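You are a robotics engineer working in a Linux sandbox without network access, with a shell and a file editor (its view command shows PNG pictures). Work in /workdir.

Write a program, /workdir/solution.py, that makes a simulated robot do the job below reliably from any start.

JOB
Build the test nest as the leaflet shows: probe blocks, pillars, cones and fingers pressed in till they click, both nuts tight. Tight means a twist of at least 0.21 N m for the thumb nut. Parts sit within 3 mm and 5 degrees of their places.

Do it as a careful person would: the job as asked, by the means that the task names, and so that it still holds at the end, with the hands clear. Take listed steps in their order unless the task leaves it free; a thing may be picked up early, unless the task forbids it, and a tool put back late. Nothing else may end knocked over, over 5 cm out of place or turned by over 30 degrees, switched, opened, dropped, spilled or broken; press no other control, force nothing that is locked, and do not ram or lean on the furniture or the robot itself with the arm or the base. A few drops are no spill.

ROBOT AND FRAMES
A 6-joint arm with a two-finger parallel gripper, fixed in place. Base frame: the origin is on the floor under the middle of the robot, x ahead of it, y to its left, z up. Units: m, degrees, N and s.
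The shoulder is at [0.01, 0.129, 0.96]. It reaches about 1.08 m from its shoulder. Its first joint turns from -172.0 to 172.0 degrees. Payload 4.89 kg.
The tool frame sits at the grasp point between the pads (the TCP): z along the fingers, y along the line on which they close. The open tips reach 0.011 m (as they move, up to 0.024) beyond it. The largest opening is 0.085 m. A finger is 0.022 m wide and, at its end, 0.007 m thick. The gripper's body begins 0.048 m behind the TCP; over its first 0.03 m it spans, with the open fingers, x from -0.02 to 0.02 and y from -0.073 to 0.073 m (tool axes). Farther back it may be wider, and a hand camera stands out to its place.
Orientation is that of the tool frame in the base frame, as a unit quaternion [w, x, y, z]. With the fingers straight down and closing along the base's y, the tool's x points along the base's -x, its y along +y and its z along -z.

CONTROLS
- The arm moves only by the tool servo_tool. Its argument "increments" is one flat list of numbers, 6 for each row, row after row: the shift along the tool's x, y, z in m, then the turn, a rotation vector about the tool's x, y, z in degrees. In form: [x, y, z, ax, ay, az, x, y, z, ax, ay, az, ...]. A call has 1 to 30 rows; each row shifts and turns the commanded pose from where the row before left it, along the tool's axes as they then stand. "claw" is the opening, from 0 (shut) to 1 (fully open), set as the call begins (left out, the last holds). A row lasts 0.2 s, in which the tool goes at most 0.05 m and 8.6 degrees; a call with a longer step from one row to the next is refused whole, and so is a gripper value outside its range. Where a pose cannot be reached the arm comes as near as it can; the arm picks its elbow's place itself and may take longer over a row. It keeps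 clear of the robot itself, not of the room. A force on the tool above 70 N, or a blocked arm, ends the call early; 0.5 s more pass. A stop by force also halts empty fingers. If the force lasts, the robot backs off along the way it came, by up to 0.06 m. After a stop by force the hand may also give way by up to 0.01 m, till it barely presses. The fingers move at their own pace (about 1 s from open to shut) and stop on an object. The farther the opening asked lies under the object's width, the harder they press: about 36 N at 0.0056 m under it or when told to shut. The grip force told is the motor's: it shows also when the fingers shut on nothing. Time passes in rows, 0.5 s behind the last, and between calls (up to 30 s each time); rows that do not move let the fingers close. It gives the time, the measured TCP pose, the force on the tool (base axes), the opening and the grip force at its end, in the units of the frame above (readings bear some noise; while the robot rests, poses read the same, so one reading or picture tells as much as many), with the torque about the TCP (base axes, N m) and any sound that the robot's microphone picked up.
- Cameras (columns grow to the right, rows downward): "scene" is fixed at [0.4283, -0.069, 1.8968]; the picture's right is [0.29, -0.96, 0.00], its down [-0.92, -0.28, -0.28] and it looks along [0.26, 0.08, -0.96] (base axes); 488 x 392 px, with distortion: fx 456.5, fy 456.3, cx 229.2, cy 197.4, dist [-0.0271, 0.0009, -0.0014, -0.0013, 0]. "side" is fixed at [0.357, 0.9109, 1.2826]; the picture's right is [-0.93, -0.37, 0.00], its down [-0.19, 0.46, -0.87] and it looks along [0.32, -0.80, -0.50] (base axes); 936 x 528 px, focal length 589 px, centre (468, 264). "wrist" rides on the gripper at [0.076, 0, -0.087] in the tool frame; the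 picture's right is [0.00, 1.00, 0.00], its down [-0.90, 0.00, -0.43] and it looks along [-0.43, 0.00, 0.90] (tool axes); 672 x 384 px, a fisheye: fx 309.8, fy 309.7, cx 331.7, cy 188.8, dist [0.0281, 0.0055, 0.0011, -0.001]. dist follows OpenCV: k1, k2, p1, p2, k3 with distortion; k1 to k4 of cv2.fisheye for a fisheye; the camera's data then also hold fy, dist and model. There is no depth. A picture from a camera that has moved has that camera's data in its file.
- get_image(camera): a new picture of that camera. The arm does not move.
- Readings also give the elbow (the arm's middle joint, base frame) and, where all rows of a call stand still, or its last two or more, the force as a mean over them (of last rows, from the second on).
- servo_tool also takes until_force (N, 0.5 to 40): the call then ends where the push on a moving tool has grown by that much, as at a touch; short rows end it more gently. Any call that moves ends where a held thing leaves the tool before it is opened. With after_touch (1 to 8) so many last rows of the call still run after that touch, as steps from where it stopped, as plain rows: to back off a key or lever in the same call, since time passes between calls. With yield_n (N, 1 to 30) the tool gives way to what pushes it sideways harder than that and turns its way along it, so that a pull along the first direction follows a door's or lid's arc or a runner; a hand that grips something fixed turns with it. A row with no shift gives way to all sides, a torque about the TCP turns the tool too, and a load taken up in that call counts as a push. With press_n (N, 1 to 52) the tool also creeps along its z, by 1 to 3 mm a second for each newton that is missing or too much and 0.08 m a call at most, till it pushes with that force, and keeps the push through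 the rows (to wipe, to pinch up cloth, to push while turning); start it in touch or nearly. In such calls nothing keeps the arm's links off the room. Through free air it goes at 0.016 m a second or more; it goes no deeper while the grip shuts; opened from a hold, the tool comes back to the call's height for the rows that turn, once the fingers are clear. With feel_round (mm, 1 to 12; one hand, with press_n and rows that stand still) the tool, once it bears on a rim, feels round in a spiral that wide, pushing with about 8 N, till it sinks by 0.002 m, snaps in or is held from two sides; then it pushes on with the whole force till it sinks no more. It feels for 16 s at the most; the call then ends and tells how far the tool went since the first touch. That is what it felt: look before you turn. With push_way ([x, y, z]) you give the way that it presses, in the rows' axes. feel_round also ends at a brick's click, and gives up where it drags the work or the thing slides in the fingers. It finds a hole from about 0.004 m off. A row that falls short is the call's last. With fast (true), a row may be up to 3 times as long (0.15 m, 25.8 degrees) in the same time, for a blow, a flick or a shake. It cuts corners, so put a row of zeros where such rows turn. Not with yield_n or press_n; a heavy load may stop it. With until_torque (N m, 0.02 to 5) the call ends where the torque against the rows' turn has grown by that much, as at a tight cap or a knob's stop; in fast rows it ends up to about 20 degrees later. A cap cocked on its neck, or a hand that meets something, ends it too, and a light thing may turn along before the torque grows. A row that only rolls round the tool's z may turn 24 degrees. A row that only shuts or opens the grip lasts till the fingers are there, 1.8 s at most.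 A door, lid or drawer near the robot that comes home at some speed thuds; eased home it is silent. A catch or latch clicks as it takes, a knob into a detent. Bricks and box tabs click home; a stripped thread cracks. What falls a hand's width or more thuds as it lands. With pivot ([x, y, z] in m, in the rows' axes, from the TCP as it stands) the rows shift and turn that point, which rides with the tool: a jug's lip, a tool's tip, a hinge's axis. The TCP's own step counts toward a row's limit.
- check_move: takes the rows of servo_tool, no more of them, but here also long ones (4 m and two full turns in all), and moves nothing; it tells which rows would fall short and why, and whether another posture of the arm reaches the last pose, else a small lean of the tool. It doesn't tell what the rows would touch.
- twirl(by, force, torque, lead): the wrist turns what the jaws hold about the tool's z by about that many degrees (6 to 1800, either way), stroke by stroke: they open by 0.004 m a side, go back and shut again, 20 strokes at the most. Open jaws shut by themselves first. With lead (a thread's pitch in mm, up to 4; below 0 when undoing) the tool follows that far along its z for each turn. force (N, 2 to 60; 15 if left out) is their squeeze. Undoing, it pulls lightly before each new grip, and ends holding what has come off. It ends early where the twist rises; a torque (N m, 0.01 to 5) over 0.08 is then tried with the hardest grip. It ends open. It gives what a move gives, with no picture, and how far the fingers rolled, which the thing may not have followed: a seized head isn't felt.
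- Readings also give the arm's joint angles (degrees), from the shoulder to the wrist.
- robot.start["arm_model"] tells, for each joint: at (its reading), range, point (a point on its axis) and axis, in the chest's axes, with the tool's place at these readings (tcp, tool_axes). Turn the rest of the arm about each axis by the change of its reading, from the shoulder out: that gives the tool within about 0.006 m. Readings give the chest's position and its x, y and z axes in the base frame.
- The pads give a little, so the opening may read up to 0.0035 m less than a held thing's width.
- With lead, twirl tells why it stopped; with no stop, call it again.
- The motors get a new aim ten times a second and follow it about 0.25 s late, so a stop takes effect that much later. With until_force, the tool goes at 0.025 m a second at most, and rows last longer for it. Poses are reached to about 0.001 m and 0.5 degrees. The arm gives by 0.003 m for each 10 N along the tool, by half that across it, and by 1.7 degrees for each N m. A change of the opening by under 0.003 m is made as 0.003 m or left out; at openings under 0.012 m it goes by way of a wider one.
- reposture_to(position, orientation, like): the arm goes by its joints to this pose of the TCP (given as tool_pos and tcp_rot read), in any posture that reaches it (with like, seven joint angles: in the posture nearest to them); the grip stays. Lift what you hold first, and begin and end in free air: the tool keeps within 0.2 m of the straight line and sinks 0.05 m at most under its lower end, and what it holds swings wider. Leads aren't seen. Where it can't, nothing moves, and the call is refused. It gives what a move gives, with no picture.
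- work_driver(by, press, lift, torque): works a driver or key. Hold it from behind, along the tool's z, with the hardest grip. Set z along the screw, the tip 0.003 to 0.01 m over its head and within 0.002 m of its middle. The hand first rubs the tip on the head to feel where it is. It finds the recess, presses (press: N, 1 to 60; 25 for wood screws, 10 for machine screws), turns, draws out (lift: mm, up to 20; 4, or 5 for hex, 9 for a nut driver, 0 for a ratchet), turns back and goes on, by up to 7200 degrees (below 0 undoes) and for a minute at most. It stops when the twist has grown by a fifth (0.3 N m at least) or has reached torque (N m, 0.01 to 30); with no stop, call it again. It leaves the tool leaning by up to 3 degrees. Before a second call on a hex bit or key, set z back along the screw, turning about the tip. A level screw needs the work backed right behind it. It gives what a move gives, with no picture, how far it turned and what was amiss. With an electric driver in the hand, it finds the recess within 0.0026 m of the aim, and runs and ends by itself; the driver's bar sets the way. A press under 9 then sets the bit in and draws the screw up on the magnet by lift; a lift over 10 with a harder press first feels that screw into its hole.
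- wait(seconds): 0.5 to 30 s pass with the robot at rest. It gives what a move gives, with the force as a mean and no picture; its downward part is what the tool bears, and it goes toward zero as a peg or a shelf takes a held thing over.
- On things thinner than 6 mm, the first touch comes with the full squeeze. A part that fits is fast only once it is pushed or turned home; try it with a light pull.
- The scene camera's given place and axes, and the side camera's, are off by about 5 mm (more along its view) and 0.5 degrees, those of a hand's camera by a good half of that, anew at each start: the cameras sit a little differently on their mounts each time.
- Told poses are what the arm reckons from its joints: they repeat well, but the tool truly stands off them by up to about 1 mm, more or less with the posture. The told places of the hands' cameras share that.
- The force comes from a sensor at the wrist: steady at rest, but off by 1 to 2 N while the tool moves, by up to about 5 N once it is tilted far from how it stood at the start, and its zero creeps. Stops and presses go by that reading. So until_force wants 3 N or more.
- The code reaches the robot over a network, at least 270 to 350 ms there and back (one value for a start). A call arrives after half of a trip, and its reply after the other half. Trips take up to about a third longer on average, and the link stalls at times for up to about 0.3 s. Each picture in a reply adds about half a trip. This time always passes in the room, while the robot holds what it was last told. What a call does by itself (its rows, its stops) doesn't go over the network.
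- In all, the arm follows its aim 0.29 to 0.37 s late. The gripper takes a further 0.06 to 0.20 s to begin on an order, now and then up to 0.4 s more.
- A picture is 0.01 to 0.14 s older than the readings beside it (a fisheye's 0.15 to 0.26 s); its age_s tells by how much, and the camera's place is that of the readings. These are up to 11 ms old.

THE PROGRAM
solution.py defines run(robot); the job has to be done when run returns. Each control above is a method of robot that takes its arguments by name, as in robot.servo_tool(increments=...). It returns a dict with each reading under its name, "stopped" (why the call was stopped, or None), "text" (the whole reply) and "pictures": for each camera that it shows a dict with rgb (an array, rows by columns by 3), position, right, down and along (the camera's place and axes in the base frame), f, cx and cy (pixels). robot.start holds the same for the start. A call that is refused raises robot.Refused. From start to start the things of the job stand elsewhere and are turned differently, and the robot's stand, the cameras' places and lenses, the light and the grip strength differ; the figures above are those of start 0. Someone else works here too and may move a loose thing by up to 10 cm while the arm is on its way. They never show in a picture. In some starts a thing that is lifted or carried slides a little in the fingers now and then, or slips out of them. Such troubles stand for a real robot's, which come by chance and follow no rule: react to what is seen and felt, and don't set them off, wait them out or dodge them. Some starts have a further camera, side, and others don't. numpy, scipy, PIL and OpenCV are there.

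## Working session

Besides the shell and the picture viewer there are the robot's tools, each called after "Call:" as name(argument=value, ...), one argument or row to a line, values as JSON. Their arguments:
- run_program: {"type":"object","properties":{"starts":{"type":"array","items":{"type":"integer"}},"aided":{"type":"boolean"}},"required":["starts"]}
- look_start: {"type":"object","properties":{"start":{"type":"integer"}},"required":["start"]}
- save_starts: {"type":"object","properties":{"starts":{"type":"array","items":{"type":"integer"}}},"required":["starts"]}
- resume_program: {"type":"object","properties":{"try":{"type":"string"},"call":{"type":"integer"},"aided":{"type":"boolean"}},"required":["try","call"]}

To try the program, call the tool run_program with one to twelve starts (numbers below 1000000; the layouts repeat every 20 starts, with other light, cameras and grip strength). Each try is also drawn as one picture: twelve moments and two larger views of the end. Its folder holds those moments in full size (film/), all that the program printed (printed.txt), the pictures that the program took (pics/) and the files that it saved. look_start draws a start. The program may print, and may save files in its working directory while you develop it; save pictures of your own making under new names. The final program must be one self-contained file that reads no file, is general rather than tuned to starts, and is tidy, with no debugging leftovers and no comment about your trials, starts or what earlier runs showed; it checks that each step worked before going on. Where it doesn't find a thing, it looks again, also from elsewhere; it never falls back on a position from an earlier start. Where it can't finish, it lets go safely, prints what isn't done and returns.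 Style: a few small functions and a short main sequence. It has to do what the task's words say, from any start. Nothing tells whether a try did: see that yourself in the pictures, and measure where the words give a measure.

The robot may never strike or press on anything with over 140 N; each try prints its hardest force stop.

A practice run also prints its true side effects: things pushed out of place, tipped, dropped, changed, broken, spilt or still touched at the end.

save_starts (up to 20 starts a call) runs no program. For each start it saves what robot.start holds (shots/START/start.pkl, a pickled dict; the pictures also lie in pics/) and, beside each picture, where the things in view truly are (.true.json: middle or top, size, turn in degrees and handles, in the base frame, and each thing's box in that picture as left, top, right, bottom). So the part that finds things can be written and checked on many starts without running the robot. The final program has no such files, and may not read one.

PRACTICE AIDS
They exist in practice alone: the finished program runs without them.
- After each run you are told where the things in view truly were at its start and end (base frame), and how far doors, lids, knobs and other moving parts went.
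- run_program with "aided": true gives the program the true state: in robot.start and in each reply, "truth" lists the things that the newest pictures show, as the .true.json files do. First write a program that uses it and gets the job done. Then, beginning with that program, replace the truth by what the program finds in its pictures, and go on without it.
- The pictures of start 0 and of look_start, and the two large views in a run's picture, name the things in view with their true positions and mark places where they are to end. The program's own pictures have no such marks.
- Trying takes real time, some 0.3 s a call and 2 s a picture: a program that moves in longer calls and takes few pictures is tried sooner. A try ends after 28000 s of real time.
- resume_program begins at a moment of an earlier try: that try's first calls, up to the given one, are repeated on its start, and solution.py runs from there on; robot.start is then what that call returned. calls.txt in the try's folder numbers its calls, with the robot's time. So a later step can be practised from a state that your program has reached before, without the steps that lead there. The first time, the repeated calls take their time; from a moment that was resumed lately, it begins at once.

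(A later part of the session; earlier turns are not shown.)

View /workdir/v/a.png

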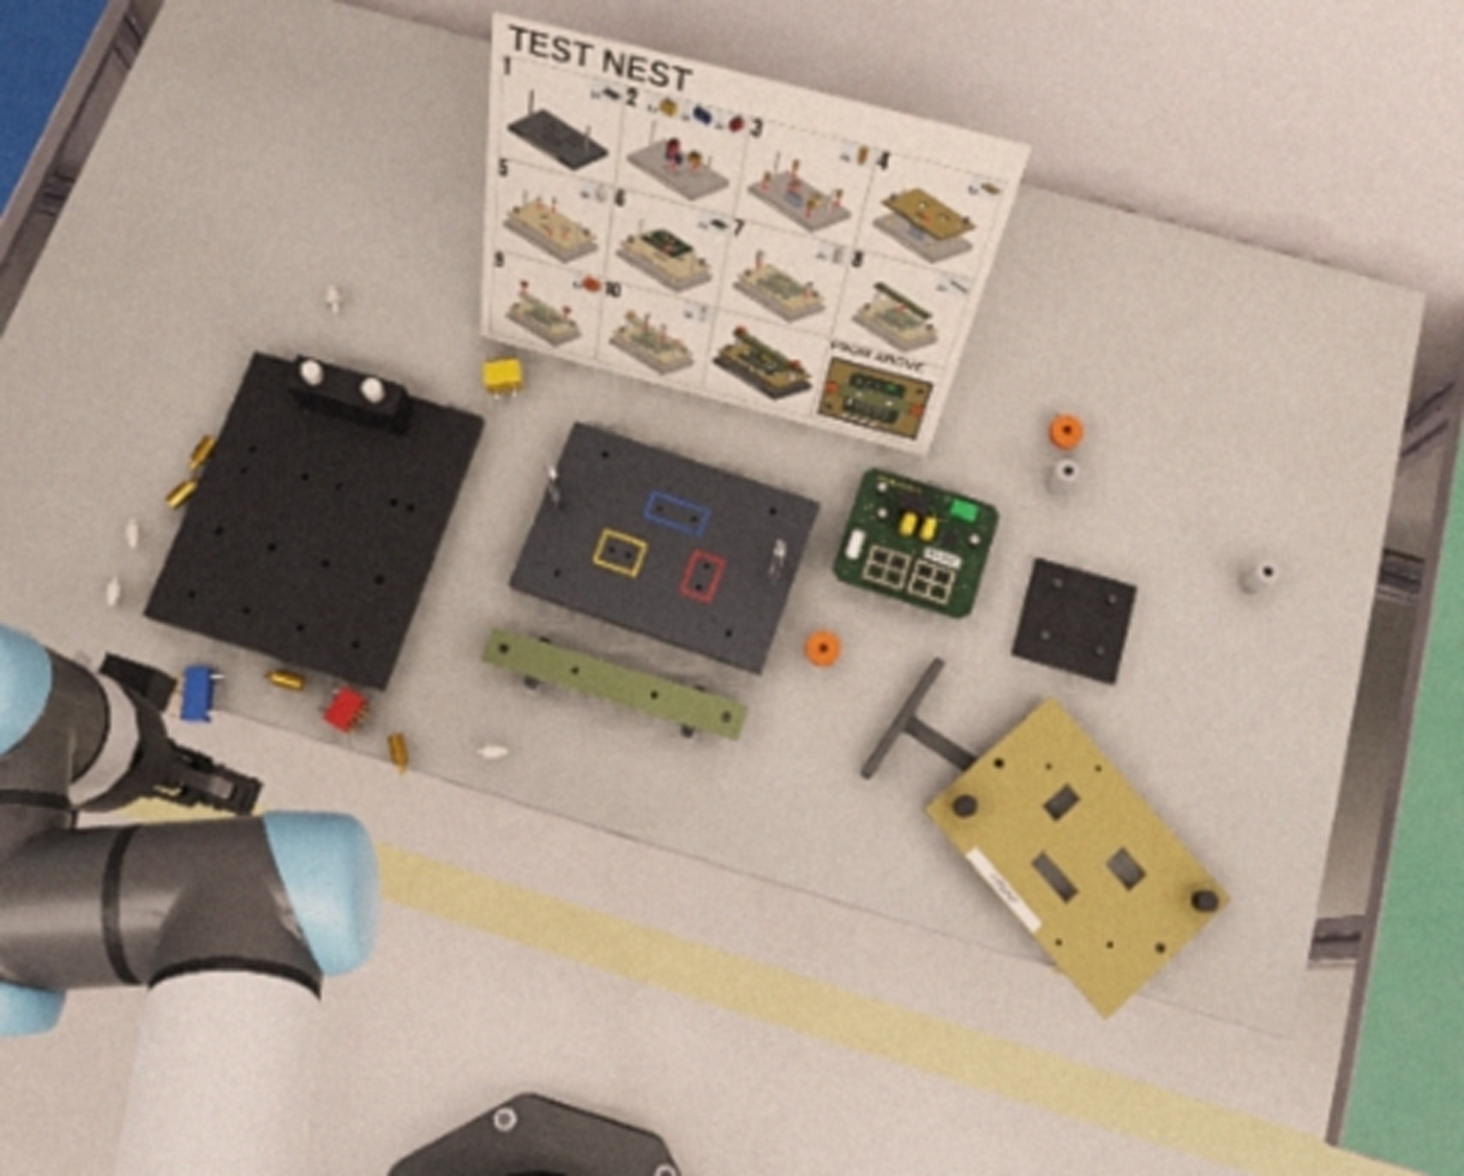

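View /workdir/v/b.png

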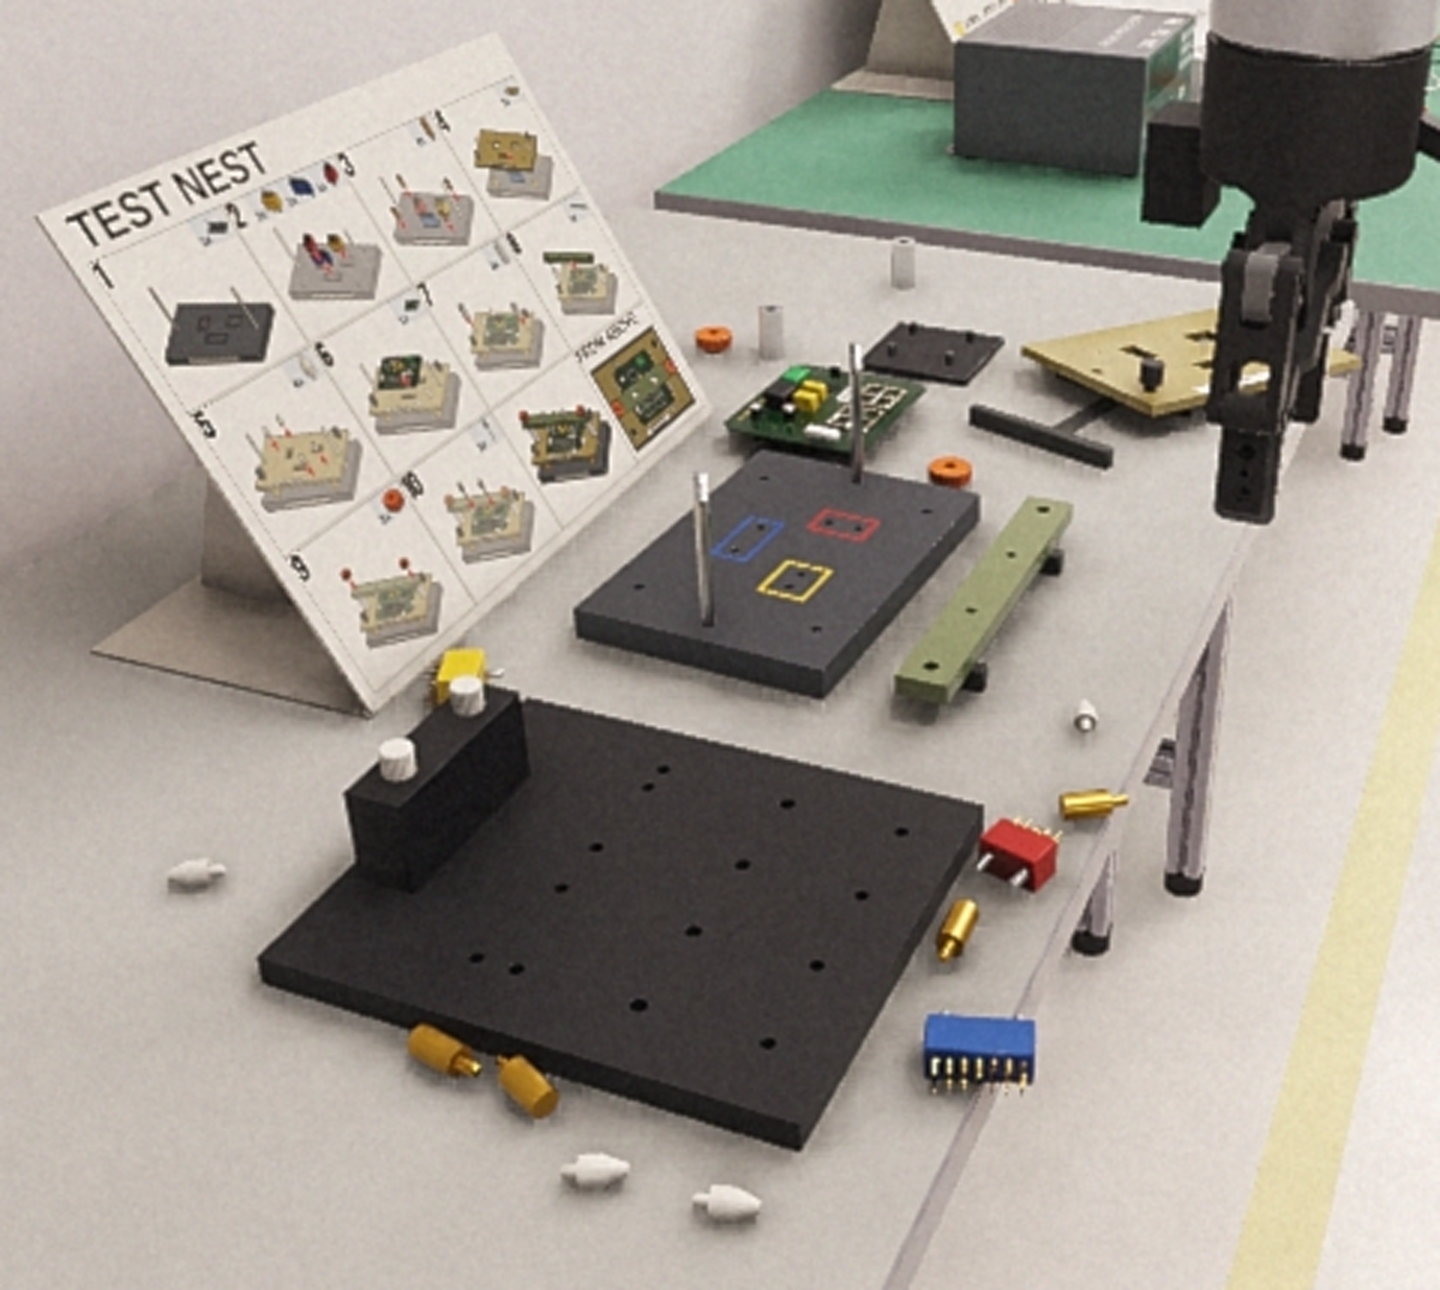

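```bash
cd /workdir; python3 - <<'E'
import cv2,numpy as np
for k in range(5):
    ims=[]
    for s in range(4*k,4*k+4):
        im=cv2.imread(f'shots/{s}/pics/000_scene.png')
        print(s,im.shape)
        im=cv2.resize(im,None,fx=2,fy=2,interpolation=cv2.INTER_CUBIC)
        cv2.putText(im,str(s),(10,40),0,1.3,(0,0,255),2)
        ims.append(im)
    cv2.imwrite(f'v/m{k}.jpg',np.vstack([np.hstack(ims[:2]),np.hstack(ims[2:])]),[1,90])
E
for s in $(seq 0 19); do cat shots/$s/pics/000_scene.json; echo; done
```

```text
0 (392, 488, 3)
1 (392, 488, 3)
2 (392, 488, 3)
3 (392, 488, 3)
4 (392, 488, 3)
5 (392, 488, 3)
6 (392, 488, 3)
7 (392, 488, 3)
8 (392, 488, 3)
9 (392, 488, 3)
10 (392, 488, 3)
11 (392, 488, 3)
12 (392, 488, 3)
13 (392, 488, 3)
14 (392, 488, 3)
15 (392, 488, 3)
16 (392, 488, 3)
17 (392, 488, 3)
18 (392, 488, 3)
19 (392, 488, 3)
{"position": [0.4283, -0.069, 1.8968], "right": [0.2894, -0.9572, 0.0], "down": [-0.9199, -0.2781, -0.2766], "along": [0.2648, 0.0801, -0.961], "f": 456.5, "cx": 229.2, "cy": 197.4, "fy": 456.3, "dist": [-0.0271, 0.0009, -0.0014, -0.0013, 0], "model": "radial", "age_s": 0.074}
{"position": [0.3251, 0.3681, 1.8796], "right": [-0.5793, -0.8151, 0.0], "down": [-0.7885, 0.5603, -0.2535], "along": [0.2066, -0.1468, -0.9673], "f": 436.2, "cx": 229.2, "cy": 197.4, "fy": 436.0, "dist": [-0.0271, 0.0009, -0.0014, -0.0013, 0], "model": "radial", "age_s": 0.113}
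{"position": [0.4291, 0.2942, 1.8579], "right": [-0.6707, -0.7418, 0.0], "down": [-0.677, 0.6121, -0.4088], "along": [0.3032, -0.2742, -0.9126], "f": 401.3, "cx": 229.2, "cy": 197.4, "fy": 401.2, "dist": [-0.0271, 0.0009, -0.0014, -0.0013, 0], "model": "radial", "age_s": 0.097}
{"position": [0.8772, 0.0921, 1.95], "right": [0.179, 0.9838, 0.0], "down": [0.9623, -0.1751, -0.2082], "along": [-0.2049, 0.0373, -0.9781], "f": 425.7, "cx": 229.2, "cy": 197.4, "fy": 425.5, "dist": [-0.0271, 0.0009, -0.0014, -0.0013, 0], "model": "radial", "age_s": 0.043}
{"position": [0.2075, -0.3728, 2.1904], "right": [0.5337, -0.8457, 0.0], "down": [-0.8053, -0.5082, -0.3053], "along": [0.2582, 0.1629, -0.9523], "f": 540.3, "cx": 229.2, "cy": 197.4, "fy": 540.1, "dist": [-0.0271, 0.0009, -0.0014, -0.0013, 0], "model": "radial", "age_s": 0.045}
{"position": [0.2465, -0.1668, 1.8489], "right": [0.3647, -0.9311, 0.0], "down": [-0.8524, -0.3339, -0.4023], "along": [0.3746, 0.1467, -0.9155], "f": 434.0, "cx": 229.2, "cy": 197.4, "fy": 433.9, "dist": [-0.0271, 0.0009, -0.0014, -0.0013, 0], "model": "radial", "age_s": 0.105}
{"position": [0.1358, 0.3764, 2.161], "right": [-0.4151, -0.9098, 0.0], "down": [-0.8402, 0.3834, -0.3836], "along": [0.349, -0.1593, -0.9235], "f": 540.3, "cx": 229.2, "cy": 197.4, "fy": 540.1, "dist": [-0.0271, 0.0009, -0.0014, -0.0013, 0], "model": "radial", "age_s": 0.041}
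{"position": [0.248, 0.1498, 2.2495], "right": [-0.3967, -0.918, 0.0], "down": [-0.8873, 0.3834, -0.2563], "along": [0.2353, -0.1017, -0.9666], "f": 540.3, "cx": 229.2, "cy": 197.4, "fy": 540.1, "dist": [-0.0271, 0.0009, -0.0014, -0.0013, 0], "model": "radial", "age_s": 0.047}
{"position": [0.6655, 0.4957, 1.8029], "right": [-0.947, 0.3213, 0.0], "down": [0.3037, 0.8949, -0.327], "along": [-0.1051, -0.3097, -0.945], "f": 361.0, "cx": 229.2, "cy": 197.4, "fy": 360.9, "dist": [-0.0271, 0.0009, -0.0014, -0.0013, 0], "model": "radial", "age_s": 0.021}
{"position": [0.8408, -0.0453, 1.8774], "right": [-0.0565, 0.9984, 0.0], "down": [0.985, 0.0558, -0.1636], "along": [-0.1633, -0.0093, -0.9865], "f": 398.3, "cx": 229.2, "cy": 197.4, "fy": 398.1, "dist": [-0.0271, 0.0009, -0.0014, -0.0013, 0], "model": "radial", "age_s": 0.068}
{"position": [0.4696, -0.0557, 1.9205], "right": [0.811, -0.5851, 0.0], "down": [-0.5763, -0.7988, -0.1724], "along": [0.1009, 0.1398, -0.985], "f": 446.9, "cx": 229.2, "cy": 197.4, "fy": 446.7, "dist": [-0.0271, 0.0009, -0.0014, -0.0013, 0], "model": "radial", "age_s": 0.074}
{"position": [0.9086, -0.09, 1.9008], "right": [-0.272, 0.9623, 0.0], "down": [0.9448, 0.267, -0.19], "along": [-0.1829, -0.0517, -0.9818], "f": 447.0, "cx": 229.2, "cy": 197.4, "fy": 446.8, "dist": [-0.0271, 0.0009, -0.0014, -0.0013, 0], "model": "radial", "age_s": 0.093}
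{"position": [0.2254, 0.0729, 2.2187], "right": [0.1383, -0.9904, 0.0], "down": [-0.9543, -0.1332, -0.2674], "along": [0.2648, 0.037, -0.9636], "f": 540.3, "cx": 229.2, "cy": 197.4, "fy": 540.1, "dist": [-0.0271, 0.0009, -0.0014, -0.0013, 0], "model": "radial", "age_s": 0.073}
{"position": [0.3442, -0.2598, 1.8985], "right": [0.4414, -0.8973, 0.0], "down": [-0.8636, -0.4248, -0.2716], "along": [0.2437, 0.1199, -0.9624], "f": 388.7, "cx": 229.2, "cy": 197.4, "fy": 388.5, "dist": [-0.0271, 0.0009, -0.0014, -0.0013, 0], "model": "radial", "age_s": 0.052}
{"position": [1.0093, 0.3255, 1.8113], "right": [-0.7103, 0.7039, 0.0], "down": [0.6532, 0.6592, -0.3725], "along": [-0.2622, -0.2646, -0.9281], "f": 485.0, "cx": 229.2, "cy": 197.4, "fy": 484.8, "dist": [-0.0271, 0.0009, -0.0014, -0.0013, 0], "model": "radial", "age_s": 0.022}
{"position": [0.7924, 0.0741, 1.8979], "right": [-0.203, 0.9792, 0.0], "down": [0.9654, 0.2001, -0.167], "along": [-0.1635, -0.0339, -0.986], "f": 382.5, "cx": 229.2, "cy": 197.4, "fy": 382.4, "dist": [-0.0271, 0.0009, -0.0014, -0.0013, 0], "model": "radial", "age_s": 0.054}
{"position": [0.7957, 0.3507, 1.8132], "right": [-0.7976, 0.6032, 0.0], "down": [0.5859, 0.7747, -0.2379], "along": [-0.1435, -0.1898, -0.9713], "f": 352.5, "cx": 229.2, "cy": 197.4, "fy": 352.3, "dist": [-0.0271, 0.0009, -0.0014, -0.0013, 0], "model": "radial", "age_s": 0.109}
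{"position": [0.3043, -0.1847, 2.1958], "right": [0.5515, -0.8341, 0.0], "down": [-0.7882, -0.5212, -0.3272], "along": [0.2729, 0.1805, -0.945], "f": 527.6, "cx": 229.2, "cy": 197.4, "fy": 527.4, "dist": [-0.0271, 0.0009, -0.0014, -0.0013, 0], "model": "radial", "age_s": 0.026}
{"position": [0.9229, 0.2447, 1.8637], "right": [-0.3599, 0.933, 0.0], "down": [0.8578, 0.3309, -0.3933], "along": [-0.3669, -0.1415, -0.9194], "f": 427.7, "cx": 229.2, "cy": 197.4, "fy": 427.6, "dist": [-0.0271, 0.0009, -0.0014, -0.0013, 0], "model": "radial", "age_s": 0.105}
{"position": [0.213, -0.292, 1.8424], "right": [0.6031, -0.7977, 0.0], "down": [-0.747, -0.5648, -0.3507], "along": [0.2797, 0.2115, -0.9365], "f": 397.9, "cx": 229.2, "cy": 197.4, "fy": 397.8, "dist": [-0.0271, 0.0009, -0.0014, -0.0013, 0], "model": "radial", "age_s": 0.073}
```

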